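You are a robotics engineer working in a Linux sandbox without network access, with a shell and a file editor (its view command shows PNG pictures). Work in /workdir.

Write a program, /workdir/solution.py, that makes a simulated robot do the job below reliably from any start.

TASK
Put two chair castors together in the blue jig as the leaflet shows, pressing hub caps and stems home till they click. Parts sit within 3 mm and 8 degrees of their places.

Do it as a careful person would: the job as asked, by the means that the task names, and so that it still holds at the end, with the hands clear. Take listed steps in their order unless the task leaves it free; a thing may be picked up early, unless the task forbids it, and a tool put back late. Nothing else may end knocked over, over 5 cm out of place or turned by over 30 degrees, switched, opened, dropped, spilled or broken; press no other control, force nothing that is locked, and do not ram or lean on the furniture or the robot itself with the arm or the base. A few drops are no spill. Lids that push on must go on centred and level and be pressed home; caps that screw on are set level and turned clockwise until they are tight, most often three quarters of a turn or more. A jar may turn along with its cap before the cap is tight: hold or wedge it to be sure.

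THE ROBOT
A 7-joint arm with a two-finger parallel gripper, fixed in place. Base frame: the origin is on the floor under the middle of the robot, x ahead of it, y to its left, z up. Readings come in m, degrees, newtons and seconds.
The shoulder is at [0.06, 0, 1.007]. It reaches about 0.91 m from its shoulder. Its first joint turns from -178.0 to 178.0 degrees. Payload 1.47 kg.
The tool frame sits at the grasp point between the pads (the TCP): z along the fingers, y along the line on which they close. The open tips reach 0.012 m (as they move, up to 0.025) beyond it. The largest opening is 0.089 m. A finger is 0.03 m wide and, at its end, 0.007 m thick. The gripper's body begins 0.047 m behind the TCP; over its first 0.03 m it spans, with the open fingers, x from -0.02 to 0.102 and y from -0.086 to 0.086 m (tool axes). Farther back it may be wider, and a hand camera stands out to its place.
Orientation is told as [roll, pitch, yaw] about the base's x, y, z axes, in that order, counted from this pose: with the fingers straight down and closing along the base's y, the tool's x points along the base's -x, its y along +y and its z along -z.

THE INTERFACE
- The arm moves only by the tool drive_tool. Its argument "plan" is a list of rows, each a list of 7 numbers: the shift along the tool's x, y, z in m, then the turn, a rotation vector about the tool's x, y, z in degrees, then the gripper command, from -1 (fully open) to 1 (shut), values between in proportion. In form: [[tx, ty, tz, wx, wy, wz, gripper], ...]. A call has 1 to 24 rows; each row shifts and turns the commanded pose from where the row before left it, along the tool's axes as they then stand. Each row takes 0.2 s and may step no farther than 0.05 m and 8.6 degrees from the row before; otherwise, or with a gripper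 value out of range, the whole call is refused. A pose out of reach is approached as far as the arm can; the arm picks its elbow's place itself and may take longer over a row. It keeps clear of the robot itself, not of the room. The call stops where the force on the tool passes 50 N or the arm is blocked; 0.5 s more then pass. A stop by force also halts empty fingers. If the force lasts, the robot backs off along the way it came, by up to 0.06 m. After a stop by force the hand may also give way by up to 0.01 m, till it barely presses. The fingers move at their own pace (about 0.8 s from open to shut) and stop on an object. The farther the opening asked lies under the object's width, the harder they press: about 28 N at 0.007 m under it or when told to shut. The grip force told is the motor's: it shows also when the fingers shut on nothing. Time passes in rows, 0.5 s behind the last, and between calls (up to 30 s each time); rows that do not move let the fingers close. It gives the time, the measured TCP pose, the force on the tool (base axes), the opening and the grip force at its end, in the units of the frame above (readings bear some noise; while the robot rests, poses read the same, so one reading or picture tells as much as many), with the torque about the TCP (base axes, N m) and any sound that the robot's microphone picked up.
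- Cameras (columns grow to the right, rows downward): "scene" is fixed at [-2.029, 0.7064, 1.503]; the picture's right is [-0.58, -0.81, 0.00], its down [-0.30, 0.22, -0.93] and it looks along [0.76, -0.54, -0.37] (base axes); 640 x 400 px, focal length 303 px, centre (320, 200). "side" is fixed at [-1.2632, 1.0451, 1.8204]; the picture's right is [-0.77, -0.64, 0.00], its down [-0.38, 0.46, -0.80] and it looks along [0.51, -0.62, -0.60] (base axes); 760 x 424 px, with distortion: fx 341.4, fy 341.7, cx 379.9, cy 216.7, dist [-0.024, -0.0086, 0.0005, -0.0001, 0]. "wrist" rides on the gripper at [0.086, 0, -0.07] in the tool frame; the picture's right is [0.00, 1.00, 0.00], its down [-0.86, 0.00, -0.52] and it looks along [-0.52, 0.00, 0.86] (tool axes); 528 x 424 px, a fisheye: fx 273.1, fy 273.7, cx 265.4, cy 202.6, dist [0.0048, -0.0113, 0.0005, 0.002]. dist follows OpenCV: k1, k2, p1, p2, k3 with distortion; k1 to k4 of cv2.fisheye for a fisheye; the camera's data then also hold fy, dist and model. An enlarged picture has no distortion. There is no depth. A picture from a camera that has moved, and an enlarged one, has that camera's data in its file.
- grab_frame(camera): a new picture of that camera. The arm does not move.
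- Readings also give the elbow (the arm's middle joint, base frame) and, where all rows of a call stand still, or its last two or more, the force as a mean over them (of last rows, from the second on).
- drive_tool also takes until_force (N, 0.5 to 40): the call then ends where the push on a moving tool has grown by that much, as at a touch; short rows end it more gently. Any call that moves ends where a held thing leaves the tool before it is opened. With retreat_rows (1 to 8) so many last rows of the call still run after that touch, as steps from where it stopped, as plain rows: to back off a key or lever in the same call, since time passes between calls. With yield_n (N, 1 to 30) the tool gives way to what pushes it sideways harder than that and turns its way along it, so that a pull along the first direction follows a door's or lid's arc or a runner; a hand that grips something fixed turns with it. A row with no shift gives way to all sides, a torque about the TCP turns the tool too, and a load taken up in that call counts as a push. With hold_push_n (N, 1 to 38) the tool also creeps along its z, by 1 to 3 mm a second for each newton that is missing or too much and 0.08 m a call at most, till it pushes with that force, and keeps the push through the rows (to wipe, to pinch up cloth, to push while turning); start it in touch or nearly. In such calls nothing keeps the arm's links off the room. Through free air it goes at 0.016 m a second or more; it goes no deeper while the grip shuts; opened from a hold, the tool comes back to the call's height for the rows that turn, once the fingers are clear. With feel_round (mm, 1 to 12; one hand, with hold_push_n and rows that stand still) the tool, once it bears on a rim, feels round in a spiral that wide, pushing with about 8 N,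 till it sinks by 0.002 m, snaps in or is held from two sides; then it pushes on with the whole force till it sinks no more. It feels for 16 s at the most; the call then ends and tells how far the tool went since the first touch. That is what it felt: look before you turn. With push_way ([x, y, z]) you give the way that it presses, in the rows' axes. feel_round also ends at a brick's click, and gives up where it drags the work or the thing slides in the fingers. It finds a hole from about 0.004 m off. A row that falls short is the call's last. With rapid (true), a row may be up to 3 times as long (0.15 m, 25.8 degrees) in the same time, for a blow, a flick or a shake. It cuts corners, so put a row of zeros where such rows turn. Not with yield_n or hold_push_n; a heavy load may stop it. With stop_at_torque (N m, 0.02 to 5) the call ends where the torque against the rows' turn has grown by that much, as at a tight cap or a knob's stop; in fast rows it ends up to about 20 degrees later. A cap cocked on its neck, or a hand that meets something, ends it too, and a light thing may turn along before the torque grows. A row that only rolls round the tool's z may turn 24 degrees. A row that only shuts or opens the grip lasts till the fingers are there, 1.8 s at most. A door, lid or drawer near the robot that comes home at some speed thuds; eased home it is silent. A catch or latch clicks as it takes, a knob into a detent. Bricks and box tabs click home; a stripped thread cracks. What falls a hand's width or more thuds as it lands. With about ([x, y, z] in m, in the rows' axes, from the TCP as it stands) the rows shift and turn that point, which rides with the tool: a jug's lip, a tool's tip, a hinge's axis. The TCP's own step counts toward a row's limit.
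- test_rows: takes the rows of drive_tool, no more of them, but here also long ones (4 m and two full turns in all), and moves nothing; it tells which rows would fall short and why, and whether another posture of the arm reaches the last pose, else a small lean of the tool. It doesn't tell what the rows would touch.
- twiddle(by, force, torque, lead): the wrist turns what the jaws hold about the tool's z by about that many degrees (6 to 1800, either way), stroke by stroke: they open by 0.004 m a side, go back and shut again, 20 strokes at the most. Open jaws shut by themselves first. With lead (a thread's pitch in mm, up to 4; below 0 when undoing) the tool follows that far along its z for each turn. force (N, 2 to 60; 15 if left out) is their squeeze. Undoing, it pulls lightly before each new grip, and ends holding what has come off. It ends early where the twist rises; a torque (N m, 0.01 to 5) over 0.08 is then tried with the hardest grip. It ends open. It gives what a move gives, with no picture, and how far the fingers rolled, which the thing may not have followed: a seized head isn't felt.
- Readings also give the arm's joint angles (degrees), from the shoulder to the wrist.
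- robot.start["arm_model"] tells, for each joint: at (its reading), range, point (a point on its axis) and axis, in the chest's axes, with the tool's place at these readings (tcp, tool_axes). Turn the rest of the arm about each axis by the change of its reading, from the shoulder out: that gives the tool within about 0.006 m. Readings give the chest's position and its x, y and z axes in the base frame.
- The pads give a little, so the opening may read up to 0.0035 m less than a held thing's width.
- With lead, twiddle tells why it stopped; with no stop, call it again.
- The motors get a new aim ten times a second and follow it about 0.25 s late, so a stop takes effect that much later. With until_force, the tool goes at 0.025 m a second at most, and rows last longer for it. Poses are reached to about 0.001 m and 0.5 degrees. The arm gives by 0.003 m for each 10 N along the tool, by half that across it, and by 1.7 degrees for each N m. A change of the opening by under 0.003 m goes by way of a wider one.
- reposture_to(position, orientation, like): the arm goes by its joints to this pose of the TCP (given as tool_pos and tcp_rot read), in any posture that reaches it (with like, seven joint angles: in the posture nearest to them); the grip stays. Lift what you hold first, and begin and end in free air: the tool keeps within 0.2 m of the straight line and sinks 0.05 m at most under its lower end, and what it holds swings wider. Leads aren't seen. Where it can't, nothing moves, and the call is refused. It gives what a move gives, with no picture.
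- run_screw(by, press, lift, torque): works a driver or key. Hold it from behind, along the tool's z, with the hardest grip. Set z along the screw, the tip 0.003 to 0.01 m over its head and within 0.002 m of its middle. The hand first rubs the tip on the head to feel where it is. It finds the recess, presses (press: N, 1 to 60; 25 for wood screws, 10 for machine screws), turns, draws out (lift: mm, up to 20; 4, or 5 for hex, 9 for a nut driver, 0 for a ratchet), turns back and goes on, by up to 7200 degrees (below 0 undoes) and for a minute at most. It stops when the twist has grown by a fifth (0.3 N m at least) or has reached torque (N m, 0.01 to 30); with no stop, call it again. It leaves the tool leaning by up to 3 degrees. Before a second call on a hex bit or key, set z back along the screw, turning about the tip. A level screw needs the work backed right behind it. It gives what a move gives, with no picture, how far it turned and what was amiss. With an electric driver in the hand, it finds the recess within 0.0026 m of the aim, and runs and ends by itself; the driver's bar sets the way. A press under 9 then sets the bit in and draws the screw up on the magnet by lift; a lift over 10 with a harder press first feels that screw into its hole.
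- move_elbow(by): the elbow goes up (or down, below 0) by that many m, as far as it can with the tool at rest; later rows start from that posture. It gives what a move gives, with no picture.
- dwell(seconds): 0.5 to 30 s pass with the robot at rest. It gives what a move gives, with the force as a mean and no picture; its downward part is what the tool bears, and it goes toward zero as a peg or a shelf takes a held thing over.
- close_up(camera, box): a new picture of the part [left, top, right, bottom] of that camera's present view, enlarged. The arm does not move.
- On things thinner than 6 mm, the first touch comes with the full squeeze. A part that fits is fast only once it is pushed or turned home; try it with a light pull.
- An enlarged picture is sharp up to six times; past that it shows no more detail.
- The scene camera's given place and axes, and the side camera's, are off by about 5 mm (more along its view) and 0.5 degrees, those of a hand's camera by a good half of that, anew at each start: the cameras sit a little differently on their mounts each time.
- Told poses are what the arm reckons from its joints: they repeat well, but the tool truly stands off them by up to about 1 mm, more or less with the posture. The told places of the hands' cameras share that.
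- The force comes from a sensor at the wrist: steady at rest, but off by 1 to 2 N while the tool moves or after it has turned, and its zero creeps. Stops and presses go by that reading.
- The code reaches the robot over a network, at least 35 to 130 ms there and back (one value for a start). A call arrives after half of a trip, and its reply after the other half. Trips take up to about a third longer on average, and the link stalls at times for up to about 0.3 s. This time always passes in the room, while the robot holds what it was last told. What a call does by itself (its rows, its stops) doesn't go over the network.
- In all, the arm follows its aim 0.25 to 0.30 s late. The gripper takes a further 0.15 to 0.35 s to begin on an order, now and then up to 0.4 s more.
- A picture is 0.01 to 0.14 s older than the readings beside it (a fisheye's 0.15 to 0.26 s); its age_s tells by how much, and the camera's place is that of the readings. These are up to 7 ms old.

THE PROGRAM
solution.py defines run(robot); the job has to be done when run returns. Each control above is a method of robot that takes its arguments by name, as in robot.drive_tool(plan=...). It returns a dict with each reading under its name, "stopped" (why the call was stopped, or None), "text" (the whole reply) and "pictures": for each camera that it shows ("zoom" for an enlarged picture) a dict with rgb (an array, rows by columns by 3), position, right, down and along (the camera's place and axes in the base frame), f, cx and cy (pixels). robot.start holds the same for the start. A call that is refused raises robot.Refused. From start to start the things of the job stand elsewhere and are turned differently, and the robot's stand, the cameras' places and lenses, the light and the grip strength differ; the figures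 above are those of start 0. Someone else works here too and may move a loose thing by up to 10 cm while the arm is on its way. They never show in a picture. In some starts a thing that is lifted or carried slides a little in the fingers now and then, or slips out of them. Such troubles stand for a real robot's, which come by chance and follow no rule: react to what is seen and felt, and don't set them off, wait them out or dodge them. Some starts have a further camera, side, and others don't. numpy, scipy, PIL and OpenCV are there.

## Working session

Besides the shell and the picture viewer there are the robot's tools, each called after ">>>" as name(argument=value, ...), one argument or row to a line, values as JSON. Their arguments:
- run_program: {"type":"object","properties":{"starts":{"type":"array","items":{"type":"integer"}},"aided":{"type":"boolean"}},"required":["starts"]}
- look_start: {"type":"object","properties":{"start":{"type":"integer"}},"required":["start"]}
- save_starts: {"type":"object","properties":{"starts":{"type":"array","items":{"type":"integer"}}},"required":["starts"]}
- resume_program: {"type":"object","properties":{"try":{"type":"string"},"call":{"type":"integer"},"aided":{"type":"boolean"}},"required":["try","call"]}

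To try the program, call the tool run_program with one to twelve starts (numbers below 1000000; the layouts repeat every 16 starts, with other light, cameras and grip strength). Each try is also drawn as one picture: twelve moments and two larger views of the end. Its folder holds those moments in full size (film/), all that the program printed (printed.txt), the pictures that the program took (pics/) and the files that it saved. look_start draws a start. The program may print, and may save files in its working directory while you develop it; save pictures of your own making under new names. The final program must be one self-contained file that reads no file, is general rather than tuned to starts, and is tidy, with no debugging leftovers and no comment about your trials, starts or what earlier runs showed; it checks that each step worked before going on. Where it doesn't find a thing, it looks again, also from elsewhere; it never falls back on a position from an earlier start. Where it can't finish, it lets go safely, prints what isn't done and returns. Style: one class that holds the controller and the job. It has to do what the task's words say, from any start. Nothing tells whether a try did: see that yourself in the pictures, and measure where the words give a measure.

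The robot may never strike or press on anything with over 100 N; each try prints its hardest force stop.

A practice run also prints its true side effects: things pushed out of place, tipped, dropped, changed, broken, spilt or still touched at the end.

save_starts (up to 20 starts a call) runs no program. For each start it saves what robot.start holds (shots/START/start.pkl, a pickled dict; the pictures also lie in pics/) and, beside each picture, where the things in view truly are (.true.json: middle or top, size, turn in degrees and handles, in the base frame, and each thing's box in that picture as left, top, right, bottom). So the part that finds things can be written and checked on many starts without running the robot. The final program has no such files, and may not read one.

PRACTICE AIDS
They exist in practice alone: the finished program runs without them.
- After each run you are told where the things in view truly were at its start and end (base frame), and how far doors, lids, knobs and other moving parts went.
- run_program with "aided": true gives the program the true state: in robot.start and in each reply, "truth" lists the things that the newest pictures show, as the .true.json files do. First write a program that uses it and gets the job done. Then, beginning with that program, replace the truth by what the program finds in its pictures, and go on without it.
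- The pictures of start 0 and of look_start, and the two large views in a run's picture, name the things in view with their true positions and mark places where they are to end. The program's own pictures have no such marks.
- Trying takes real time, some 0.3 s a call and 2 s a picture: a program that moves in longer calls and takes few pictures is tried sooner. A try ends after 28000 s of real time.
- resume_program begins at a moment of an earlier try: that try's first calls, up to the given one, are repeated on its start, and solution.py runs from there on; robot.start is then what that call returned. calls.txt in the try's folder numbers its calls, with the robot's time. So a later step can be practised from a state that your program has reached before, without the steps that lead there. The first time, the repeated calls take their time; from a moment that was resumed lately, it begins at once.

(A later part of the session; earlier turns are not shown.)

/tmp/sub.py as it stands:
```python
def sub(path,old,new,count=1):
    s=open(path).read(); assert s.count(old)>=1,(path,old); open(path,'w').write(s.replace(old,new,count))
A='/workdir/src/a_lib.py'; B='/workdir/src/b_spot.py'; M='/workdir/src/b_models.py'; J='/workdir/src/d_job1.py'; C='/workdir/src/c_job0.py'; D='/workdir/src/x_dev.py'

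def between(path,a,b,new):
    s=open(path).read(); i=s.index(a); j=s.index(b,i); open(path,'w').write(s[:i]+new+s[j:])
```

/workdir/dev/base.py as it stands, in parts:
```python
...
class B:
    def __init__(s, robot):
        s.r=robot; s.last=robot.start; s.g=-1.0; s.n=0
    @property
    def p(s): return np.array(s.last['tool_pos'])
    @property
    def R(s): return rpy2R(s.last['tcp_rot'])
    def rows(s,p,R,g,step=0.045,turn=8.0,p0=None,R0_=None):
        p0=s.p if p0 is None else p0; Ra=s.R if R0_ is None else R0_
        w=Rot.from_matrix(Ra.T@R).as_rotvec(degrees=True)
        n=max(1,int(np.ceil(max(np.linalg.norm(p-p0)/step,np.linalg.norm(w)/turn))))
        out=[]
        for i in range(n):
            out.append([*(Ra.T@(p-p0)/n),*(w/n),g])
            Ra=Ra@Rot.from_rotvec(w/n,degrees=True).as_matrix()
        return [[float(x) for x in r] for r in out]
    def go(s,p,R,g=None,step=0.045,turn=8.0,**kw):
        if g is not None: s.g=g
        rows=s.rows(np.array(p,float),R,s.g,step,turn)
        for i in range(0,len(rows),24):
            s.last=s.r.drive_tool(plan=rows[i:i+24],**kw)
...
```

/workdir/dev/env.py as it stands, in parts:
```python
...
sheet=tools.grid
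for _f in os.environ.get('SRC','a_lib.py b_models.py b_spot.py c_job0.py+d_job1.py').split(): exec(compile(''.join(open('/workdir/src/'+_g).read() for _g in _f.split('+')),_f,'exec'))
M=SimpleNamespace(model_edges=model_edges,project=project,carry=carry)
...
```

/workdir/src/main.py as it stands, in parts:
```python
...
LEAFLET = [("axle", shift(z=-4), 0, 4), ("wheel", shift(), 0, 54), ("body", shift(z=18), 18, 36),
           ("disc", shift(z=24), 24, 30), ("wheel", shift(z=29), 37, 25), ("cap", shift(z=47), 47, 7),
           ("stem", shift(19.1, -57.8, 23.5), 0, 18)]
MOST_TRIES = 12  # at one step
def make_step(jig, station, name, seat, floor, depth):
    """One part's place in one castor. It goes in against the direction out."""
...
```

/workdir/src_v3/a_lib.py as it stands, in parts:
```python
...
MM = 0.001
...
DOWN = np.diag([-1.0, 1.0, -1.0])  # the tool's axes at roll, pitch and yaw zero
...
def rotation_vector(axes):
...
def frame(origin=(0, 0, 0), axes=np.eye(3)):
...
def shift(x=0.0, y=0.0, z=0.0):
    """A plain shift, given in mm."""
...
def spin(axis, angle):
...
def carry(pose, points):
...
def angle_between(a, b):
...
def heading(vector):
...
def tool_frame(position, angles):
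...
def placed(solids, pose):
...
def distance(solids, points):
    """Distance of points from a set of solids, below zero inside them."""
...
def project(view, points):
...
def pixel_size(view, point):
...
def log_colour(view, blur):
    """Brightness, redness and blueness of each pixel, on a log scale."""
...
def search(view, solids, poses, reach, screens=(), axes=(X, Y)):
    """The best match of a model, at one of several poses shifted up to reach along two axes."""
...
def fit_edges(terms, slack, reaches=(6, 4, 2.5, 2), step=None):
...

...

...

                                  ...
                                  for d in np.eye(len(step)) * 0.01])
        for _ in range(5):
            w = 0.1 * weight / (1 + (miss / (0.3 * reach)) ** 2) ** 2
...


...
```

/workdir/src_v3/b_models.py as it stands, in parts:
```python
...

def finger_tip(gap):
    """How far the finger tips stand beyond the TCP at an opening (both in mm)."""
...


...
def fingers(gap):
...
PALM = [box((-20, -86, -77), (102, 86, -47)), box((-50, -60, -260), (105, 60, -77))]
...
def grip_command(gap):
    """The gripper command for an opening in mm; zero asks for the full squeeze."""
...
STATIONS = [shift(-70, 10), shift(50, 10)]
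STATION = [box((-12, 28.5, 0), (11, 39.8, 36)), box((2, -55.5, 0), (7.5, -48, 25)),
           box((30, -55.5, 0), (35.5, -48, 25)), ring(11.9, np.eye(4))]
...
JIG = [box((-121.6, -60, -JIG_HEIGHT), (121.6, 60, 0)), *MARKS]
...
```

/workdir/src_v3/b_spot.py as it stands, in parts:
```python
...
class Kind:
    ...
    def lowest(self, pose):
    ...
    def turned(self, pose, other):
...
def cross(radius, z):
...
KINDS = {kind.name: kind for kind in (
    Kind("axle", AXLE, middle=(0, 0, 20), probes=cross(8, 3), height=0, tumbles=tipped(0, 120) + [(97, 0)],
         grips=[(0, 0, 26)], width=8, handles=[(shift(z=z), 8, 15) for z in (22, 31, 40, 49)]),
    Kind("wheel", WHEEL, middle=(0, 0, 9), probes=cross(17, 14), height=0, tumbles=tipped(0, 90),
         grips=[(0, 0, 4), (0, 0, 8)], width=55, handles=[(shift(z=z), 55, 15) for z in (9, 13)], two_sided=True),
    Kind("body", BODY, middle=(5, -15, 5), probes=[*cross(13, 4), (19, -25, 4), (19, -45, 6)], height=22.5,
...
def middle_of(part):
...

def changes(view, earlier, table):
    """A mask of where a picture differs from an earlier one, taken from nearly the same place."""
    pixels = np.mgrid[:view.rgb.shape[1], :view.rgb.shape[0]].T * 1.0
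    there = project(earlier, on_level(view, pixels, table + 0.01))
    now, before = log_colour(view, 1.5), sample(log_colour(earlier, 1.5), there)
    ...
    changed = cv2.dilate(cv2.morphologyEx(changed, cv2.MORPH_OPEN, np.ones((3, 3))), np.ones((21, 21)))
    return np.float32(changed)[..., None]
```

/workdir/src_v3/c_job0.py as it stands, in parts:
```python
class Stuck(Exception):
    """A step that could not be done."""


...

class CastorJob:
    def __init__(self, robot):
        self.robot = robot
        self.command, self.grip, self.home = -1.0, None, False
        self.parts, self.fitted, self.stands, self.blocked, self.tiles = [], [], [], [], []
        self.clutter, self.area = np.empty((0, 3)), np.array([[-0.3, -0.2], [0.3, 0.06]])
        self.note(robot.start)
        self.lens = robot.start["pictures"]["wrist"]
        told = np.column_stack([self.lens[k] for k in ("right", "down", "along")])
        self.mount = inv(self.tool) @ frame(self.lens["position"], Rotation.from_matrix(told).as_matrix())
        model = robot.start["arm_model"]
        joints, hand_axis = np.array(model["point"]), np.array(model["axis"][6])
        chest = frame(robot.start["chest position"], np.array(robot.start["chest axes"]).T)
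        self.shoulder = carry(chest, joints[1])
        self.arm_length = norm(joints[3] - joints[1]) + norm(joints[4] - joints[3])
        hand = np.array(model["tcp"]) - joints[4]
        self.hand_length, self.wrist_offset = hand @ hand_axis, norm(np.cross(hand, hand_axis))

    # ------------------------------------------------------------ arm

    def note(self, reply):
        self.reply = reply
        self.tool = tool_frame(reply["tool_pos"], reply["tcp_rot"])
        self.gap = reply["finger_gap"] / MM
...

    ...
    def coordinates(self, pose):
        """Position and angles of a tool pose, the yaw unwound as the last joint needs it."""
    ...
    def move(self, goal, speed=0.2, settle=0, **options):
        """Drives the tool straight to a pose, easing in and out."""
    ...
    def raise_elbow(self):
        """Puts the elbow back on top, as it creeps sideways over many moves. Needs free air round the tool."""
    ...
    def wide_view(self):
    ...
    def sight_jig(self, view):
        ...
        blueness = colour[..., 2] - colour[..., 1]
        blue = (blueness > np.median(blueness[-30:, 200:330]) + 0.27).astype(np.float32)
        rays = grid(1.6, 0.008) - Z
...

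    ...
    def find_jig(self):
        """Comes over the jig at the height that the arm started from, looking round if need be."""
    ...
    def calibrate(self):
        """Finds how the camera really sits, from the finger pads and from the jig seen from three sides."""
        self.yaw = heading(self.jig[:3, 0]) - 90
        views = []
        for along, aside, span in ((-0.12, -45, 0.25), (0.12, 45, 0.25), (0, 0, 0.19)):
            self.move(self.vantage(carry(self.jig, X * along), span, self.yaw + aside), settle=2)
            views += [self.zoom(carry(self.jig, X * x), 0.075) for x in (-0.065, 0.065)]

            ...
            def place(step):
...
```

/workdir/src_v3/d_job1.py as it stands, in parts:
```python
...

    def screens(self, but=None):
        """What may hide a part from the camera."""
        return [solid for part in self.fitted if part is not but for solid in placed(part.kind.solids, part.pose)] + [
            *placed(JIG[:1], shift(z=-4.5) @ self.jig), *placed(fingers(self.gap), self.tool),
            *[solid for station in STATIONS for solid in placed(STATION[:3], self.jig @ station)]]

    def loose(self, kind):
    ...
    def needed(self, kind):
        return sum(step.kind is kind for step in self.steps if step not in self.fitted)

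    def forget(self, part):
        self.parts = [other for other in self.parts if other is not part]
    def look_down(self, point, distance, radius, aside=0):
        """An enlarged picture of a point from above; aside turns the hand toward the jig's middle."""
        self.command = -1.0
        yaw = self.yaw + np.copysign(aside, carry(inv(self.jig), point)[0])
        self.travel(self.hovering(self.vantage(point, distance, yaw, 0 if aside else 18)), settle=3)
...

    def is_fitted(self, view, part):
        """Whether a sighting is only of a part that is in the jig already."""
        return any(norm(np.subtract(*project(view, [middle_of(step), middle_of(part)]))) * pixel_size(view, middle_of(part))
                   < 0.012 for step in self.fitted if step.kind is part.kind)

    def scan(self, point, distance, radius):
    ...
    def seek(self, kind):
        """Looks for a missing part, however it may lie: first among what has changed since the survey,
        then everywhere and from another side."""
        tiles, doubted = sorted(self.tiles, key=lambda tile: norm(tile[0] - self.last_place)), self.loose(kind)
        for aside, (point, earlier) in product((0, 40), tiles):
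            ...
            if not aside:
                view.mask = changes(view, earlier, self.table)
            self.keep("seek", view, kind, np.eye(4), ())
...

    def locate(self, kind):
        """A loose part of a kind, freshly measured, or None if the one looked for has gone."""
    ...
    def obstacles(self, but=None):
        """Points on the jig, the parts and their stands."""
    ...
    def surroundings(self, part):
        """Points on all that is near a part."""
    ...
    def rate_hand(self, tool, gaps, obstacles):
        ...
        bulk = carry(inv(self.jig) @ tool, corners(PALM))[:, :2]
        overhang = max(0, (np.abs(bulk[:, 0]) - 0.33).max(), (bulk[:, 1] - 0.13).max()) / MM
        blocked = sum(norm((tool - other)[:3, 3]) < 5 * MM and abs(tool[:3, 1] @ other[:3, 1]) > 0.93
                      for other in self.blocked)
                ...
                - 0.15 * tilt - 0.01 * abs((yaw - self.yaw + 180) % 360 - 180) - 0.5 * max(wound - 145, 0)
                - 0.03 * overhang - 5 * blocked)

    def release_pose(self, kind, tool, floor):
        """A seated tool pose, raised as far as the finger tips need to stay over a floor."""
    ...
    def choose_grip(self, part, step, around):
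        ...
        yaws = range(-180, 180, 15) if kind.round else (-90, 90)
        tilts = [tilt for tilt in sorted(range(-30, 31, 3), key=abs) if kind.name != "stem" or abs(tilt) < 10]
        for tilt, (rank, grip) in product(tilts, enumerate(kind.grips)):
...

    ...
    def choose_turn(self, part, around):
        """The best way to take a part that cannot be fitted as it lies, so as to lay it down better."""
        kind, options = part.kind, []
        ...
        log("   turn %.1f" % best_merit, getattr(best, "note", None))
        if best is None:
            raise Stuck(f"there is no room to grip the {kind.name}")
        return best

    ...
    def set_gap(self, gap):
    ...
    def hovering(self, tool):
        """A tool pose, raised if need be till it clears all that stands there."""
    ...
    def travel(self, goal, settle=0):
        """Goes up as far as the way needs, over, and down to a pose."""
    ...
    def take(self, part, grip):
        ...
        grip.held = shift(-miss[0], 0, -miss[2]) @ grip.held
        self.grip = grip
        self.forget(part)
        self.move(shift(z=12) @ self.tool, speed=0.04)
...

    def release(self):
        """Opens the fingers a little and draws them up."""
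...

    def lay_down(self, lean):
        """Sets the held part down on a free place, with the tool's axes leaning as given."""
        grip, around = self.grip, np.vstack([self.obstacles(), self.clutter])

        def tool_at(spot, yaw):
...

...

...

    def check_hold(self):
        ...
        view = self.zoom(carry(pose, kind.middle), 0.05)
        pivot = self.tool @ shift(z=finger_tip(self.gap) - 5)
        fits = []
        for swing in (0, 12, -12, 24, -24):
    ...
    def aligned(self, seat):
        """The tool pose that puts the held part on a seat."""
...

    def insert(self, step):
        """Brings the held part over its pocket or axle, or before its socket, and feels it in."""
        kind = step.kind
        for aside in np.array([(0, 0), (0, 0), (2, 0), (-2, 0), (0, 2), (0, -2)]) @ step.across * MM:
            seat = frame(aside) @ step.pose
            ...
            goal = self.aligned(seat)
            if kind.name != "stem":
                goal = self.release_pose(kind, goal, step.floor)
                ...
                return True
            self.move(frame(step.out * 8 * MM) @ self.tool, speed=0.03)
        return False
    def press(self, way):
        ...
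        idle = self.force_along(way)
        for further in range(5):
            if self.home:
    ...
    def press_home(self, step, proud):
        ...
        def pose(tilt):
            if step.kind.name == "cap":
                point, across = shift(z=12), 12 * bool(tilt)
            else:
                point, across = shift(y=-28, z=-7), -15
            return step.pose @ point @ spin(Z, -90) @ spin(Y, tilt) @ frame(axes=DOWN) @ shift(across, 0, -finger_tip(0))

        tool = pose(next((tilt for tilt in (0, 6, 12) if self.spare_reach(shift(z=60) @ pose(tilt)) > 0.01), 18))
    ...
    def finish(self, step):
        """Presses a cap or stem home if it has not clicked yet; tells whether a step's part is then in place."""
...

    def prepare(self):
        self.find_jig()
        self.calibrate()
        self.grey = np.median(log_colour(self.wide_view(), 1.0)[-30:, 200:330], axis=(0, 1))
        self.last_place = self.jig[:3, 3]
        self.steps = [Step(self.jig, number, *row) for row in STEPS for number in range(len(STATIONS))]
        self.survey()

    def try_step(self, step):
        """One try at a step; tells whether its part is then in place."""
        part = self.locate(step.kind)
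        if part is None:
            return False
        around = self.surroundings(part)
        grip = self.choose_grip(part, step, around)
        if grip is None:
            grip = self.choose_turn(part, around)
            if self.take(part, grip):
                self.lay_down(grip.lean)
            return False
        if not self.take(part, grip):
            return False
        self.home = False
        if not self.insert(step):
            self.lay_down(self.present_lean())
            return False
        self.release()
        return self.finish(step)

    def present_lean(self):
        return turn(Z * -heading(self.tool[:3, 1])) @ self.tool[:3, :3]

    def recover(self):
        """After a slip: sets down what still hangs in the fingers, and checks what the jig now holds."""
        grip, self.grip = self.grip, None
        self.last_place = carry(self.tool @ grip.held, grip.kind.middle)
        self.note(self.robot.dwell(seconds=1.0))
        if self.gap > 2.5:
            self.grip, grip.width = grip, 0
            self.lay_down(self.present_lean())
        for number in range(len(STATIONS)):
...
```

```bash
cd /workdir && python - <<'P'
exec(open('/tmp/sub.py').read())
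F='/workdir/src/main.py'
sub(F,'''class CastorJob:
    def __init__(self, robot):
        self.robot = robot
        self.command, self.grip, self.home = -1.0, None, False
        self.parts, self.fitted, self.stands, self.blocked, self.tiles = [], [], [], [], []
        self.clutter, self.area = np.empty((0, 3)), np.array([[-0.3, -0.2], [0.3, 0.06]])
        self.note(robot.start)
''','''class CastorJob:
    """Drives the arm, keeps track of the table, and works through the leaflet for both castors."""

    def __init__(self, robot):
        self.robot = robot
        self.command = -1.0  # what the gripper was last told
        self.grip = None  # how the part in the fingers is held
        self.home = False  # whether that part has clicked home
        self.jig = self.table = self.yaw = self.grey = None
        self.steps, self.troubles = [], {}  # troubles: why a station was given up
        self.parts = []  # the loose parts that are known
        self.stands = []  # the parts as first seen, which tell where their pegs and rests are
        self.tiles = []  # the points of the survey, each with its picture
        self.blocked = []  # tool poses at which a grip failed
        self.clutter = np.empty((0, 3))  # points on the other things between the parts
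        self.area = np.array([[-0.3, -0.2], [0.3, 0.06]])  # corners of the parts' area, in the jig's frame
        self.overview = self.last_place = None  # the latest picture round a part, and where one last was
        self.note(robot.start)
''')
sub(F,'''    def note(self, reply):
''','''    def note(self, reply):
        """Takes in the readings of a reply; raises Dropped if the fingers have lost their part."""
''')
sub(F,'''        self.yaw = heading(self.jig[:3, 0]) - 90
        views = []
''','''        self.yaw = heading(self.jig[:3, 0]) - 90
        self.raise_elbow()
        views = []
''')
sub(F,'''    def screens(self, but=None):
        """What may hide a part from the camera."""
        return [solid for part in self.fitted if part is not but for solid in placed(part.kind.solids, part.pose)] + [
            *placed(JIG[:1], shift(z=-4.5) @ self.jig), *placed(fingers(self.gap), self.tool),
            *[solid for station in STATIONS for solid in placed(STATION[:3], self.jig @ station)]]
''','''    @property
    def fitted(self):
        return [step for step in self.steps if step.done]

    @property
    def due(self):
        return [step for step in self.steps if not step.done and step.station not in self.troubles]

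    def screens(self, but=None):
        """What may hide a part from the camera."""
        things = [(JIG[:1], shift(z=-4.5) @ self.jig), (fingers(self.gap), self.tool),
                  *[(STATION[:3], self.jig @ station) for station in STATIONS],
                  *[(step.kind.solids, step.pose) for step in self.fitted if step is not but]]
        return [solid for solids, pose in things for solid in placed(solids, pose)]
''')
sub(F,"for step in self.steps if step not in self.fitted)\n\n    def forget","for step in self.due)\n\n    def forget")
sub(F,'''        return any(norm(np.subtract(*project(view, [middle_of(step), middle_of(part)]))) * pixel_size(view, middle_of(part))
                   < 0.012 for step in self.fitted if step.kind is part.kind)
''','''        near = 0.012 / pixel_size(view, middle_of(part))
        return any(norm(project(view, middle_of(step)) - project(view, middle_of(part))) < near
                   for step in self.fitted if step.kind is part.kind)
''')
sub(F,'''        """Looks for a missing part, however it may lie: first among what has changed since the survey,
        then everywhere and from another side."""
''','''        """Looks for a missing part, however it may lie: first where it was laid out and among what has
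        changed since the survey, then everywhere and from another side."""
        places = [middle_of(stand) for stand in self.stands if stand.kind is kind]
''')
sub(F,"view.mask = changes(view, earlier, self.table)","view.mask = changes(view, earlier, self.table, places)")
between(F,'def changes(','    there = project','''def changes(view, earlier, table, places):
    """A mask of where a picture differs from an earlier one from nearly the same spot, and round some places."""
    pixels = np.mgrid[:view.rgb.shape[1], :view.rgb.shape[0]].T * 1.0
''')
sub(F,'''    return np.float32(changed)[..., None]''','''    for place in places:
        changed |= norm(pixels - project(view, place), axis=-1) * pixel_size(view, place) < 0.045
    return np.float32(changed)[..., None]''')
sub(F,'''        overhang = max(0, (np.abs(bulk[:, 0]) - 0.33).max(), (bulk[:, 1] - 0.13).max()) / MM
''','''        overhang = max(self.area[0, 0] - bulk[:, 0].min(), (bulk - self.area[1]).max()) / MM - 45
''')
sub(F,"- 0.03 * overhang - 5 * blocked)","- (overhang > 0) * (1.5 + 0.02 * overhang) - 5 * blocked)")
sub(F,'if kind.name != "stem" or abs(tilt) < 10]','if not step.sideways or abs(tilt) < 10]')
between(F,'''            if kind.name != "stem":''','''            self.move(frame(step.out * 8 * MM) @ self.tool''','''            if not step.sideways:
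                goal = self.release_pose(step.kind, goal, step.floor)
            touched = self.move(goal, speed=0.01, until_force=6)["stopped"]
            if touched and not step.sideways and not self.home and self.still_to_go(step, seat) > step.depth - 6:
                self.check_hold()
            astray = norm(step.across @ (self.tool - goal)[:3, 3]) > 4 * MM
            if self.home or not astray and self.still_to_go(step, seat) < step.depth - min(4, 0.55 * step.depth):
                if step.sideways:
                    self.press(-step.out)
                return True
''')
sub(F,'''    def insert(self, step):
        """Brings the held part over its pocket or axle, or before its socket, and feels it in."""
        kind = step.kind
''','''    def still_to_go(self, step, seat):
        """How far (mm) the held part stands out of a seat."""
        return (self.tool - self.aligned(seat))[:3, 3] @ step.out / MM

    def insert(self, step):
        """Brings the held part over its pocket or axle, or before its socket, and feels it in."""
''')
sub(F,"for further in range(5):","for _ in range(5):")
sub(F,'''            if step.kind.name == "cap":
                point, across = shift(z=12), 12 * bool(tilt)
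            else:
                point, across = shift(y=-28, z=-7), -15
            return step.pose @ point @ spin(Z, -90) @ spin(Y, tilt) @ frame(axes=DOWN) @ shift(across, 0, -finger_tip(0))
''','''            point, across = (shift(y=-28, z=-7), -15) if step.sideways else (shift(z=12), 12 * bool(tilt))
            hand = spin(Z, -90) @ spin(Y, tilt) @ frame(axes=DOWN) @ shift(across, 0, -finger_tip(0))
            return step.pose @ point @ hand
''')
s=open(F).read(); s=s[:s.index('    def prepare(self):')]+'''    def prepare(self):
        self.find_jig()
        self.calibrate()
        self.grey = np.median(log_colour(self.wide_view(), 1.0)[HAND_PATCH], axis=(0, 1))
        self.last_place = self.jig[:3, 3]
        self.steps = [make_step(self.jig, station, *row) for row in LEAFLET for station in range(len(STATIONS))]
        self.survey()

    def try_step(self, step):
        """One try at a step; tells whether its part is then in place."""
        part = self.locate(step.kind)
        if part is None:
            return False
        if norm(middle_of(part) - middle_of(step)) < 3 * MM and turned(step.kind, part.pose, step.pose) < 5:
            self.forget(part)
            return self.home or not step.clicks or self.finish(step)
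        around = self.surroundings(part)
        grip = self.choose_grip(part, step, around)
        if grip is None:
            grip = self.choose_turn(part, around)
            if grip is None:
                part.merit = -1
            elif self.take(part, grip):
                self.lay_down(grip.lean)
            return False
        if not self.take(part, grip):
            return False
        if not self.insert(step):
            self.lay_down()
            return False
        self.release()
        return self.finish(step)

    def recover(self):
        """After a slip: sets down what still hangs in the fingers, and checks what the jig now holds."""
        grip, self.grip = self.grip, None
        self.last_place = carry(self.tool @ grip.held, grip.kind.middle)
        self.note(self.robot.dwell(seconds=1.0))
        if self.gap > 2.5:
            self.grip, grip.width = grip, 0
            self.lay_down()
        for station in range(len(STATIONS)):
            done, due = ([step for step in steps if step.station == station] for steps in (self.fitted, self.due))
            if not due or norm((self.last_place - middle_of(due[0]))[:2]) > 0.1:
                continue
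            self.home = False
            if due[0].kind is grip.kind and self.finish(due[0]):
                due[0].done = True
            elif len(done) == 1:
                done[0].done = self.proud(done[0]) is not None

    def advance(self, step):
        """Has one more go at a step, and deals with a slip on the way."""
        step.tries += 1
        if step.tries > MOST_TRIES:
            raise Stuck(f"the {step.kind.name} could not be fitted")
        try:
            step.done = self.try_step(step)
        except Dropped:
            self.recover()

    def stand_clear(self):
        """Sets down whatever is held, opens the fingers and lifts the hand away."""
        with suppress(Dropped):
            if self.grip:
                self.lay_down()
        self.grip = None
        self.move(shift(z=40) @ self.hovering(self.tool), speed=0.1)
        self.set_gap(OPEN)

    def work(self):
        """Does the job, and tells what is not done. A castor that is stuck doesn't hold up the other."""
        try:
            self.prepare()
        except (Stuck, self.robot.Refused) as trouble:
            print(f"Not done: neither castor is put together, as {trouble}.")
            return
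        while self.due:
            step = self.due[0]
            try:
                self.advance(step)
            except (Stuck, self.robot.Refused) as trouble:
                self.troubles[step.station] = trouble
                self.stand_clear()
        self.stand_clear()
        for station, trouble in self.troubles.items():
            lacking = ", ".join(step.kind.name for step in self.steps if step.station == station and not step.done)
            print(f"Not done: castor {station + 1} still lacks {lacking}, as {trouble}.")
        if not self.troubles:
            print("Both castors are put together, with caps and stems clicked home.")


def run(robot):
    CastorJob(robot).work()
'''
open(F,'w').write(s)
sub(F,'''        if best is None:
            raise Stuck(f"there is no room to grip the {kind.name}")
''','')
sub(F,'''so as to lay it down better."""''','''so as to lay it down better, if any."""''')
sub(F,'''    def lay_down(self, lean):
        """Sets the held part down on a free place, with the tool's axes leaning as given."""
        grip, around = self.grip, np.vstack([self.obstacles(), self.clutter])
''','''    def lay_down(self, lean=None):
        """Sets the held part down on a free place, with the tool's axes leaning as given, or as they do now."""
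        grip, around = self.grip, np.vstack([self.obstacles(), self.clutter])
        lean = self.tool[:3, :3] if lean is None else lean
''')
sub(F,'''        self.grip = grip
        self.forget(part)''','''        self.grip, self.home = grip, False
        self.forget(part)''')
sub(F,"blueness[-30:, 200:330]","blueness[HAND_PATCH]")
sub(F,'''def finger_tip(gap):''','''OPEN = 89  # the widest opening, in mm
HAND_PATCH = np.s_[-30:, 200:330]  # where the hand's own grey shows in a wide view


def finger_tip(gap):''')
sub(F,"        self.command = -1.0\n        yaw = self.yaw","        self.command = grip_command(OPEN)\n        yaw = self.yaw")
sub(F,"self.command = -1.0  # what","self.command = grip_command(OPEN)  # what")
sub(F,'''class Stuck(Exception):''','''# ---------------------------------------------------------------- the controller and the job

class Stuck(Exception):''')
P
cat > src/x_dev.py <<'P'


import pickle, time, traceback
np.set_printoptions(precision=1,suppress=True,linewidth=200)
_log=open('log.txt','w')
def log(*a): print(*a,file=_log,flush=True)
class Spy:
    def __init__(s,robot):
        s.robot=robot; s.start=robot.start; s.Refused=robot.Refused; s.n=0; s.f=open('spy.txt','w')
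    def __getattr__(s,name):
        def call(**k):
            try: r=getattr(s.robot,name)(**k)
            except s.Refused as e: log('      ! refused',name,str(e)[:150]); raise
            s.n+=1
            if 'tool_pos' in r:
                opt={a:b for a,b in k.items() if a in('until_force',)}; short=name=='drive_tool' and any('reach' in q for q in r)
                print(s.n,name,len(k.get('plan',[])),opt,'t',r['t'],r['tool_pos'],r['tcp_rot'],'F',r['wrist_force'],'gap',r['finger_gap'],'J',r['joint angles'],'SHORT'*short,r.get('heard',''),(r['stopped'] or '')[:70],file=s.f,flush=True)
                if r.get('heard','snap')!='snap' or (r['stopped'] and not opt) or short: log('      !',s.n,(r['stopped'] or '')[:70],r.get('heard',''),'SHORT'*short)
            return r
        return call
_refine,_likeness=refine,likeness; LAST={}
def refine(*a,**k): LAST['refine']=r=_refine(*a,**k); return r
def likeness(*a,**k): LAST['like']=r=_likeness(*a,**k); return r
_fit=fit_edges
def fit_edges(*a,**k): r=_fit(*a,**k); LAST.setdefault('fits',[]).append(r[1]); LAST['fits']=LAST['fits'][-9:]; return r
class Dev(CastorJob):
    kept=[]; DROP=0; views=None
    def rel(s,p): return carry(inv(s.jig),p)/MM
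    def keep(s,tag,view,kind,pose):
        v=SimpleNamespace(**vars(view)); v.maps={}
        s.kept.append((tag,v,kind.name,pose,s.tool,s.gap,s.robot.n))
    def zoom(s,*a): s.seen=super().zoom(*a); return s.seen
    def survey(s):
        super().survey(); log('survey',' '.join(sorted('%s%.2f'%(p.kind.name[0],p.merit) for p in s.parts)),s.area.ravel()/MM)
        for _,v in s.tiles: s.keep('look',v,KINDS['cap'],np.eye(4))
    def look_down(s,point,dist,radius,aside=0):
        v=super().look_down(point,dist,radius,aside)
        if dist>0.3 and s.stands: s.keep('seek',v,KINDS['cap'],np.eye(4))
        return v
    def seek(s,kind):
        t=s.reply['t']; r=super().seek(kind); log('   seek',kind.name,'found' if r else 'NONE','%.0fs'%(s.reply['t']-t)); return r
    def confirm(s,part,view,*a):
        q=super().confirm(part,view,*a); log('   confirm',part.kind.name,s.rel(part.pose[:3,3]),'q %.2f'%q); s.keep('confirm',view,part.kind,part.pose); return q
    def triangulate(s,kind,pose,views): s.views=views; return super().triangulate(kind,pose,views)
    def examine(s,part):
        s.views=None; m=part.merit; r=super().examine(part)
        if s.views:
            log('   examine',part.kind.name,s.rel(part.pose[:3,3]),'merit %.2f>%.2f tilt %.0f low %.1f'%(m,part.merit,angle_between(part.pose[:3,part.kind.axes[-1]],Z),(lowest(part.kind,part.pose)-s.table)/MM))
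            for v in s.views: s.keep('examine',v,part.kind,part.pose)
        return r
    def choose_grip(s,part,step,around):
        g=super().choose_grip(part,step,around); log('   grip',g and '%.1f tilt %.0f open %d'%(g.merit,angle_between((part.pose@inv(g.held))[:3,2],-Z),g.opening-g.width)); return g
    def choose_turn(s,part,around):
        g=super().choose_turn(part,around); log('   turn',g and '%.1f tilt %.0f'%(g.merit,angle_between(g.tool[:3,2],-Z))); return g
    def take(s,part,grip):
        r=super().take(part,grip); log('   take',r,'gap %.1f'%s.gap); s.z0=s.tool[2,3]-0.012; return r
    def lay_down(s,*a):
        super().lay_down(*a); log('   laid down',s.rel(s.last_place))
    def check_hold(s):
        h=s.grip.held; LAST['fits']=[]; super().check_hold(); g=s.grip.held
        log('   hold',(g-h)[:3,3]/MM,rotation_vector(g[:3,:3]@h[:3,:3].T),'q %.2f gap %.1f'%(max(f[0] for f in LAST['fits']),s.gap)); s.keep('hold',s.seen,s.grip.kind,s.tool@g)
    def still_to_go(s,step,seat):
        r=super().still_to_go(step,seat); log('   left %.1f of %d'%(r,step.depth),s.reply['wrist_force']); return r
    def press(s,way):
        super().press(way); log('   press',s.reply['wrist_force'],s.home,s.reply.get('heard'))
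    def proud(s,step):
        r=super().proud(step); pose,q=LAST['refine']; log('   proud',r if r is None else '%.1f'%r,(inv(step.pose)@pose)[:3,3]/MM,'m %.2f'%((q+LAST['like'])/2)); s.keep('inspect',s.seen,step.kind,pose); return r
    def advance(s,step):
        log(step.kind.name,step.tries+1,'t=%.0f'%s.reply['t'],'call',s.robot.n)
        s.states.append((s.robot.n,s.jig,s.mount,s.grey,[(p.kind.name,p.pose,p.merit) for p in s.parts],[(p.kind.name,p.pose) for p in s.fitted]))
        return super().advance(step)
    def insert(s,step):
        if not hasattr(step,'tested') and s.rng.random()<s.DROP.get(step.kind.name,0):
            step.tested=True; g=s.grip; segs=[]; t0=s.tool
            def rec(goal,speed=0.2,settle=0,**k): segs.append((goal,speed))
            s.move=rec; s.travel(s.hovering(s.aligned(frame(step.out*(step.depth+5)*MM)@step.pose))); del s.move
            P=[t0]+[q for q,_ in segs]; L=np.array([norm((a-b)[:3,3]) for a,b in zip(P,P[1:])]); share=s.rng.uniform(0,1)**1.5*1.05; d=min(share,0.999)*L.sum()
            for (q,sp),l in zip(segs,L):
                if d>l: s.move(q,sp); d-=l; continue
                a,b=s.coordinates(s.tool),s.coordinates(q); at=lambda f: tool_frame(*np.split(a+np.clip(f,0,1)*(b-a),2))
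                s.move(at((d-0.03)/l),sp); s.grip=None; s.command=grip_command(s.gap+6); s.move(at((d+0.05)/l),sp,settle=2); break
            log('   test drop %.2f'%share,[round(float(q[2,3]-t0[2,3])*1000+12) for q,_ in segs]); s.grip=g; s.faked=True; raise Dropped
        step.tested=True
        return super().insert(step)
    def recover(s):
        log('   DROPPED' if not getattr(s,'faked',False) else '   at',s.rel(s.tool[:3,3]),'gap %.1f'%s.gap)
        if getattr(s,'faked',False):
            g,s.grip=s.grip,None; s.set_gap(0); s.grip=g; s.faked=False
        super().recover()
def run(robot):
    j=Dev(Spy(robot)); j.states=[]; t=time.time(); j.rng=np.random.default_rng(int(robot.start['pictures']['wrist']['rgb'].sum())+SEED); j.DROP=DROP if isinstance(DROP,dict) else dict.fromkeys(KINDS,DROP)
    try: j.work(); print([st.tries for st in j.steps])
    except Exception as e: log(traceback.format_exc()); print('CRASHED',repr(e),[st.tries for st in j.steps])
    log('real %.0f cpu %.0f'%(time.time()-t,time.process_time()))
    pickle.dump(dict(kept=j.kept,states=j.states),open('log.pkl','wb'))
P
mkdir -p src_old && mv src/{a_lib,b_models,b_spot,c_job0,d_job1,x_ctl,x_gather}.py src_old/
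cat > mk.sh <<'P'
cd /workdir/src; cat main.py x_dev.py > ../solution.py; echo "DROP=${1:-0}; SEED=${2:-0}" >> ../solution.py; cd /tmp; python -c "exec(open('/workdir/solution.py').read())"
P
sed -i "s/'a_lib.py b_models.py b_spot.py c_job0.py+d_job1.py'/'main.py'/" dev/env.py
echo "F='/workdir/src/main.py'" >> /tmp/sub.py
cat > /tmp/L.sh <<'Q'
# brief log: only steps with trouble
for r in "$@"; do echo == $r; python3 - $r <<'P'
import sys,re
L=open(f'/workdir/runs/{sys.argv[1]}/log.txt').read().split('\n')
blocks=[];cur=None
for l in L:
    if re.match(r'^(axle|wheel|body|disc|cap|stem) 1 ',l): cur=[l]; blocks.append(cur)
    elif cur is not None: cur.append(l)
    elif '!' in l or l.startswith('survey') and len(l.split('[')[0].split())!=15: print(l)
for b in blocks:
    t='\n'.join(b)
    if re.search(r'^\w+ 2 t|DROPPED|test drop|Traceback|  !|seek',t,re.M) or t.count('hold')>2 or 'proud None' in t:
        out=[]
        for l in b:
            if re.match(r'  File|    [a-z~ ]|   (confirm|press|at |take True|real)',l) and '!' not in l or not l: continue
            if l.startswith('   hold') and float(l.split('q ')[1].split()[0])>0.55 and max(abs(float(x)) for x in re.findall(r'-?\d+\.\d*',l.split(' q')[0]))<2: continue
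            l=re.sub(r'\s+',' ',l); l=re.sub(r'(\d)\.\d?(?=[ \]])',r'\1',l); l=re.sub(r'(left \S+ of \S+) \[.*?\]',r'\1',l); l=re.sub(r'(proud \S+) \[.*?\]',r'\1',l); l=re.sub(r' open 12| merit| call \d+','',l)
            out.append(('\n' if l[0]!=' ' else ';')+l[:110])
        print(''.join(out)[:2000],end='')
print()
P
done
Q
bash mk.sh && awk 'length>120' src/main.py; python -m pyflakes src/main.py; wc -l src/main.py
```

```text
        room = min(distance(hand, near[close]).min(initial=1), distance(PALM, near[~close]).min(initial=1) - 3 * MM) / MM
            guess = inv(self.tool) @ search(view, kind.solids, [guess], 0.012, screens, (Z, 0.3 * np.cross(Z, self.tool[:3, 1])))
1400 src/main.py
python3.13: No module named pyflakes
```

```bash
cd /workdir && python - <<'P'
exec(open('/tmp/sub.py').read())
sub(F,'''        room = min(distance(hand, near[close]).min(initial=1), distance(PALM, near[~close]).min(initial=1) - 3 * MM) / MM
''','''        room = np.r_[distance(hand, near[close]), distance(PALM, near[~close]) - 3 * MM].min(initial=1) / MM
''')
sub(F,'''            guess = inv(self.tool) @ search(view, kind.solids, [guess], 0.012, screens, (Z, 0.3 * np.cross(Z, self.tool[:3, 1])))
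''','''            guess = inv(self.tool) @ search(view, kind.solids, [guess], 0.012, screens, slides)
''')
sub(F,'''        pivot = self.tool @ shift(z=finger_tip(self.gap) - 5)
''','''        pivot, slides = self.tool @ shift(z=finger_tip(self.gap) - 5), (Z, 0.3 * np.cross(Z, self.tool[:3, 1]))
''')
P
bash mk.sh 0.4 1
```

```text
(no output)
```

>>> run_program(
  starts=[2,9,7,11],
)

```text
start 2: the program ran to its end; ended at 1483 s after 591 calls; force stops 0; side effects: castor stem0 on the floor; picture: runs/021_start2/film.png
truly, at the start (base frame, m): castor axle middle [0.231, 0.708, 0.759], turned 75.0 degrees; grey castor wheel middle [0.06, 0.552, 0.739], turned -45.0 degrees; grey castor wheel middle [-0.02, 0.585, 0.739], turned -148.0 degrees; castor body middle [0.107, 0.656, 0.757], turned -18.0 degrees; brake disc middle [0.121, 0.453, 0.752], turned -42.0 degrees; castor axle middle [0.244, 0.467, 0.759], turned -60.0 degrees; grey castor wheel middle [0.343, 0.224, 0.739], turned 7.0 degrees; grey castor wheel middle [0.444, 0.302, 0.739], turned -120.0 degrees; castor body middle [0.464, 0.434, 0.757], turned -43.0 degrees; brake disc middle [0.214, 0.371, 0.752], turned -42.0 degrees; hub cap middle [0.365, 0.363, 0.736], turned -46.0 degrees; castor stem middle [0.1, 0.494, 0.758], turned -42.0 degrees; hub cap middle [0.315, 0.4, 0.736], turned 167.0 degrees; castor stem middle [0.256, 0.354, 0.758], turned -42.0 degrees; castor parts board middle [0.178, 0.424, 0.743], turned -42.0 degrees; body rest middle [0.468, 0.438, 0.745], turned -43.0 degrees
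truly, at the end (base frame, m): castor axle middle [0.346, 0.515, 0.771], turned 74.0 degrees; grey castor wheel middle [0.107, 0.567, 0.739], turned -38.0 degrees; grey castor wheel middle [0.26, 0.6, 0.784], turned -56.0 degrees; castor body middle [0.251, 0.583, 0.77], turned -45.0 degrees; brake disc middle [0.113, 0.449, 0.752], turned -25.0 degrees; castor axle middle [0.26, 0.6, 0.771], turned 20.0 degrees; grey castor wheel middle [0.346, 0.515, 0.755], turned 3.0 degrees; grey castor wheel middle [0.261, 0.6, 0.755], turned -48.0 degrees; castor body middle [0.42, 0.487, 0.752], turned -39.0 degrees; brake disc middle [0.26, 0.6, 0.773], turned 90.0 degrees; hub cap middle [0.364, 0.362, 0.736], turned -45.0 degrees; castor stem middle [-0.076, 0.498, 0.008], turned -12.0 degrees; hub cap middle [0.26, 0.6, 0.799], turned -102.0 degrees; castor stem middle [0.23, 0.542, 0.769], turned -45.0 degrees; castor parts board middle [0.178, 0.424, 0.743], turned -42.0 degrees; body rest middle [0.108, 0.662, 0.745], turned -18.0 degrees
Not done: castor 2 still lacks body, disc, wheel, cap, stem, as the body could not be fitted.
[2, 1, 2, 2, 3, 13, 1, 0, 2, 0, 2, 0, 2, 0]

start 9: the program ran to its end; ended at 1159 s after 670 calls; force stops 0; side effects: none; picture: runs/021_start9/film.png
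truly, at the start (base frame, m): castor axle middle [0.052, 0.608, 0.759], turned 125.0 degrees; grey castor wheel middle [0.117, 0.571, 0.739], turned -35.0 degrees; grey castor wheel middle [0.028, 0.538, 0.739], turned -61.0 degrees; castor body middle [0.183, 0.675, 0.757], turned -34.0 degrees; brake disc middle [0.166, 0.424, 0.752], turned -45.0 degrees; castor axle middle [0.262, 0.264, 0.759], turned 127.0 degrees; grey castor wheel middle [0.37, 0.293, 0.739], turned -41.0 degrees; grey castor wheel middle [0.45, 0.234, 0.739], turned 133.0 degrees; castor body middle [0.498, 0.374, 0.757], turned -66.0 degrees; brake disc middle [0.254, 0.336, 0.752], turned -45.0 degrees; hub cap middle [0.192, 0.518, 0.736], turned -180.0 degrees; castor stem middle [0.147, 0.465, 0.758], turned -45.0 degrees; hub cap middle [0.354, 0.183, 0.736], turned 177.0 degrees; castor stem middle [0.296, 0.317, 0.758], turned -45.0 degrees; stylus box middle [0.488, 0.139, 0.738], turned -45.0 degrees; battery middle [0.532, 0.08, 0.739], turned -45.0 degrees
truly, at the end (base frame, m): castor axle middle [0.381, 0.48, 0.771], turned 150.0 degrees; grey castor wheel middle [0.296, 0.565, 0.784], turned 56.0 degrees; grey castor wheel middle [0.38, 0.48, 0.784], turned -42.0 degrees; castor body middle [0.287, 0.548, 0.77], turned -44.0 degrees; grey castor wheel middle [0.381, 0.48, 0.755], turned -42.0 degrees; grey castor wheel middle [0.296, 0.565, 0.755], turned -135.0 degrees; castor body middle [0.372, 0.463, 0.77], turned -45.0 degrees; hub cap middle [0.381, 0.48, 0.799], turned -91.0 degrees; castor stem middle [0.266, 0.507, 0.769], turned 135.0 degrees; hub cap middle [0.296, 0.565, 0.799], turned -152.0 degrees; castor stem middle [0.35, 0.422, 0.769], turned -45.0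 degrees; castor parts board middle [0.221, 0.391, 0.743], turned -45.0 degrees; body rest middle [0.503, 0.377, 0.745], turned -66.0 degrees; leaflet middle [0.542, 0.628, 0.863], turned -46.0 degrees; stylus box middle [0.488, 0.139, 0.738], turned -45.0 degrees; cable box middle [0.58, 0.231, 0.739], turned -45.0 degrees
Both castors are put together, with caps and stems clicked home.
[1, 4, 2, 1, 1, 1, 2, 1, 1, 2, 1, 1, 2, 1]

start 7: the program ran to its end; ended at 2408 s after 1770 calls; force stops 0; side effects: none; picture: runs/021_start7/film.png
truly, at the start (base frame, m): castor axle middle [0.28, 0.566, 0.759], turned -173.0 degrees; grey castor wheel middle [0.193, 0.582, 0.739], turned -65.0 degrees; grey castor wheel middle [0.085, 0.597, 0.739], turned 154.0 degrees; castor body middle [0.257, 0.667, 0.757], turned -50.0 degrees; brake disc middle [0.272, 0.459, 0.752], turned -45.0 degrees; castor axle middle [0.231, 0.431, 0.759], turned 68.0 degrees; grey castor wheel middle [0.472, 0.293, 0.739], turned 46.0 degrees; grey castor wheel middle [0.538, 0.21, 0.739], turned -86.0 degrees; castor body middle [0.639, 0.394, 0.757], turned -34.0 degrees; brake disc middle [0.36, 0.371, 0.752], turned -45.0 degrees; hub cap middle [0.34, 0.725, 0.736], turned -89.0 degrees; castor stem middle [0.253, 0.501, 0.758], turned -45.0 degrees; hub cap middle [0.405, 0.417, 0.742], turned 148.0 degrees; castor stem middle [0.402, 0.352, 0.758], turned -45.0 degrees
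truly, at the end (base frame, m): castor axle middle [0.486, 0.515, 0.771], turned -73.0 degrees; grey castor wheel middle [0.402, 0.6, 0.784], turned 34.0 degrees; grey castor wheel middle [0.486, 0.515, 0.784], turned -50.0 degrees; castor body middle [0.393, 0.583, 0.77], turned -45.0 degrees; brake disc middle [0.486, 0.514, 0.772], turned 0.0 degrees; castor axle middle [0.402, 0.6, 0.771], turned 158.0 degrees; grey castor wheel middle [0.487, 0.515, 0.755], turned 46.0 degrees; grey castor wheel middle [0.402, 0.6, 0.755], turned -86.0 degrees; castor body middle [0.477, 0.498, 0.769], turned -44.0 degrees; hub cap middle [0.402, 0.6, 0.799], turned -178.0 degrees; castor stem middle [0.371, 0.542, 0.769], turned -44.0 degrees; hub cap middle [0.5, 0.261, 0.736], turned 109.0 degrees; castor stem middle [0.402, 0.352, 0.758], turned -45.0 degrees; castor parts board middle [0.327, 0.426, 0.743], turned -45.0 degrees; body rest middle [0.261, 0.671, 0.745], turned -49.0 degrees; leaflet middle [0.576, 0.752, 0.863], turned -43.0 degrees
Not done: castor 2 still lacks cap, stem, as the cap could not be fitted.
[1, 2, 1, 1, 1, 1, 2, 1, 2, 2, 2, 13, 1, 0]

start 11: the program ran to its end; ended at 2010 s after 622 calls; force stops 0; side effects: none; picture: runs/021_start11/film.png
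truly, at the start (base frame, m): castor axle middle [0.252, 0.701, 0.759], turned -82.0 degrees; grey castor wheel middle [0.057, 0.543, 0.739], turned -44.0 degrees; grey castor wheel middle [0.006, 0.631, 0.739], turned -39.0 degrees; castor body middle [0.149, 0.666, 0.757], turned -53.0 degrees; brake disc middle [0.112, 0.439, 0.752], turned -46.0 degrees; castor axle middle [0.303, 0.255, 0.759], turned -120.0 degrees; grey castor wheel middle [0.395, 0.348, 0.739], turned 51.0 degrees; grey castor wheel middle [0.405, 0.219, 0.739], turned 124.0 degrees; castor body middle [0.48, 0.406, 0.757], turned -47.0 degrees; brake disc middle [0.198, 0.35, 0.752], turned -46.0 degrees; hub cap middle [0.305, 0.39, 0.736], turned 88.0 degrees; castor stem middle [0.093, 0.481, 0.758], turned -46.0 degrees; castor stem middle [0.24, 0.33, 0.758], turned -46.0 degrees; phone middle [0.023, 0.803, 0.812], turned 45.0 degrees; castor parts board middle [0.167, 0.405, 0.743], turned -46.0 degrees; display tablet middle [-0.01, 0.836, 0.811], turned 45.0 degrees
truly, at the end (base frame, m): castor axle middle [0.345, 0.514, 0.771], turned -93.0 degrees; grey castor wheel middle [0.26, 0.6, 0.784], turned -43.0 degrees; grey castor wheel middle [0.109, 0.618, 0.748], turned -37.0 degrees; castor body middle [0.367, 0.275, 0.738], turned -16.0 degrees; brake disc middle [0.112, 0.439, 0.752], turned -46.0 degrees; castor axle middle [0.26, 0.6, 0.771], turned -118.0 degrees; grey castor wheel middle [0.345, 0.514, 0.755], turned 51.0 degrees; grey castor wheel middle [0.261, 0.6, 0.755], turned -148.0 degrees; castor body middle [0.252, 0.583, 0.77], turned -45.0 degrees; hub cap middle [0.243, 0.424, 0.736], turned 171.0 degrees; castor stem middle [0.23, 0.542, 0.769],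 turned -45.0 degrees; hub cap middle [0.26, 0.6, 0.799], turned 161.0 degrees; castor stem middle [0.24, 0.33, 0.758], turned -46.0 degrees; castor parts board middle [0.167, 0.405, 0.743], turned -46.0 degrees; body rest middle [0.153, 0.67, 0.745], turned -53.0 degrees; leaflet middle [0.454, 0.691, 0.863], turned -46.0 degrees
Not done: castor 2 still lacks body, disc, wheel, cap, stem, as no body could be found.
[1, 2, 4, 1, 4, 1, 1, 0, 2, 0, 2, 0, 1, 0]
```

```bash
cd /workdir; sed -i 's/\[:2000\]/[:3800]/' /tmp/L.sh; bash /tmp/L.sh 021_start2 021_start11
```

```text
== 021_start2

axle 1 t=66; grip 9 tilt 0; test drop 0.02 [39, 39, 53, 53, 31]
axle 2 t=92; seek axle found 13s; grip 9 tilt 0; left 0 of 4; proud 0 m 0.92
wheel 1 t=184; grip 6 tilt 3; ! 136 thud ; test drop 0.86 [115, 115, 82]; proud None m 0.03; proud 0 m 0.92
wheel 2 t=230; seek wheel found 14s; grip 7 tilt 3; left 0 of 54; proud 0 m 0.91
wheel 1 t=286; grip 7 tilt 0; test drop 0.71 [17, 17, 34, 34, 67, 67, 81, 81, 81]; proud None m 0.00; proud 0 m 0.92
wheel 2 t=339; examine wheel [127 -83 -8 ] 0.80>0.87 tilt 18 low 0.0; seek wheel found 25s; grip 5 tilt 20; left 0 of 54; proud -0 m 0.92
body 1 t=417; grip 6 tilt 3; test drop 0.35 [28, 28, 47, 47, 67, 67, 61]; proud None m 0.20
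body 2 t=454; examine body [114 62 5] 0.65>0.79 tilt 27 low 0.0; seek body found 72s; grip None; turn None
body 3 t=526; grip 5 tilt 3; left 7 of 36; proud 0 m 0.82
body 1 t=579; examine body [114 62 6 ] -1.00>0.79 tilt 28 low 0.0; grip None; turn None
body 2 t=621; examine body [114 62 6 ] -1.00>0.79 tilt 28 low 0.0; grip None; turn None
body 3 t=678; examine body [114 62 5] -1.00>0.79 tilt 28 low 0.0; grip None; turn None
body 4 t=731; examine body [114 62 6 ] -1.00>0.79 tilt 28 low 0.0; grip None; turn None
body 5 t=783; examine body [114 62 5] -1.00>0.79 tilt 27 low 0.0; grip None; turn None
body 6 t=836; examine body [114 62 5] -1.00>0.78 tilt 28 low 0.0; grip None; turn None
body 7 t=887; examine body [114 62 6 ] -1.00>0.79 tilt 28 low 0.0; grip None; turn None
body 8 t=939; examine body [114 62 6 ] -1.00>0.79 tilt 28 low 0.0; grip None; turn None
body 9 t=992; examine body [114 62 6 ] -1.00>0.79 tilt 28 low 0.0; grip None; turn None
body 10 t=1039; examine body [114 62 6 ] -1.00>0.79 tilt 28 low 0.0; grip None; turn None
body 11 t=1088; examine body [113 62 6] -1.00>0.79 tilt 28 low 0.0; grip None; turn None
body 12 t=1137; examine body [114 62 6 ] -1.00>0.79 tilt 28 low 0.0; grip None; turn None
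body 13 t=1188
wheel 1 t=1255; grip 9 tilt 0; test drop 0.32 [35, 35, 53, 53, 69, 69, 82, 82, 82]; proud None m 0.13
wheel 2 t=1292; grip 6 tilt 0; left 4 of 25; proud -0 m 0.90
cap 1 t=1338; grip 9 tilt 0; test drop 0.05 [44, 44, 56, 56, 82, 82, 82]
cap 2 t=1361; grip 0 tilt 0; proud 0 m 0.94
stem 1 t=1406; grip 10 tilt 0; ! 553 thud ; test drop 0.21 [39, 39, 39]; proud None m -0.07
stem 2 t=1439; grip 10 tilt 0; hold [ 0 -0 -0] [ 0 0 -0] q 0.47 gap 10.8; left 0 of 18; proud -1 m 0.85
real 1951 cpu 823
== 021_start11

axle 1 t=114; grip 4 tilt 9; test drop 0.00 [31, 31, 46, 46, 64, 64, 31]
axle 2 t=139; ! 93 SHORT; seek axle found 13s; grip 4 tilt 9; hold [-2 -0 2] [-0 0 -0 ] q 0.56 gap 8.0; left 0 of 4; proud 0 m 0.91
wheel 1 t=186; grip 7 tilt 0; take False gap 66.8
wheel 2 t=206
wheel 3 t=210; grip 10 tilt 0; test drop 0.39 [13, 13, 31, 31, 67, 67, 82, 82, 82]
wheel 4 t=239; seek wheel found 14s; grip 9 tilt 0; left 0 of 54; proud -0 m 0.84
body 1 t=348; grip 9 tilt 0; test drop 0.25 [31, 31, 39, 39, 67, 67, 62]; ! 246 stopped in row 9: the held thing left the tool; the commanded pose is ; laid down [ 220 -100 -1]
body 2 t=391; examine body [-11 -52 18] 0.47>0.70 tilt 132 low 0.0; seek body found 161s; grip None; turn 10 tilt 5; laid down [ 220 -140 44]
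body 3 t=588; examine body [ 212 -185 -4 ] 0.46>0.69 tilt 162 low 0.0; seek body found 74s; grip None; turn 23 tilt 56; laid down [ 220 -120 28]
body 4 t=700; seek body NONE 479s; grip 7 tilt 0; left 5 of 36; proud 0 m 0.78
body 1 t=1253; seek body NONE 471s
wheel 1 t=1806; grip 7 tilt 0; ! 500 thud ; test drop 0.59 [93, 93, 82]; proud None m 0.10
wheel 2 t=1847; grip 10 tilt 0; left 5 of 25; proud -0 m 0.82
cap 1 t=1895; grip 10 tilt 0; test drop 0.37 [40, 40, 55, 55, 82, 82, 82]
cap 2 t=1920; grip 9 tilt 0; left 2 of 7; proud 0 m 0.88
```

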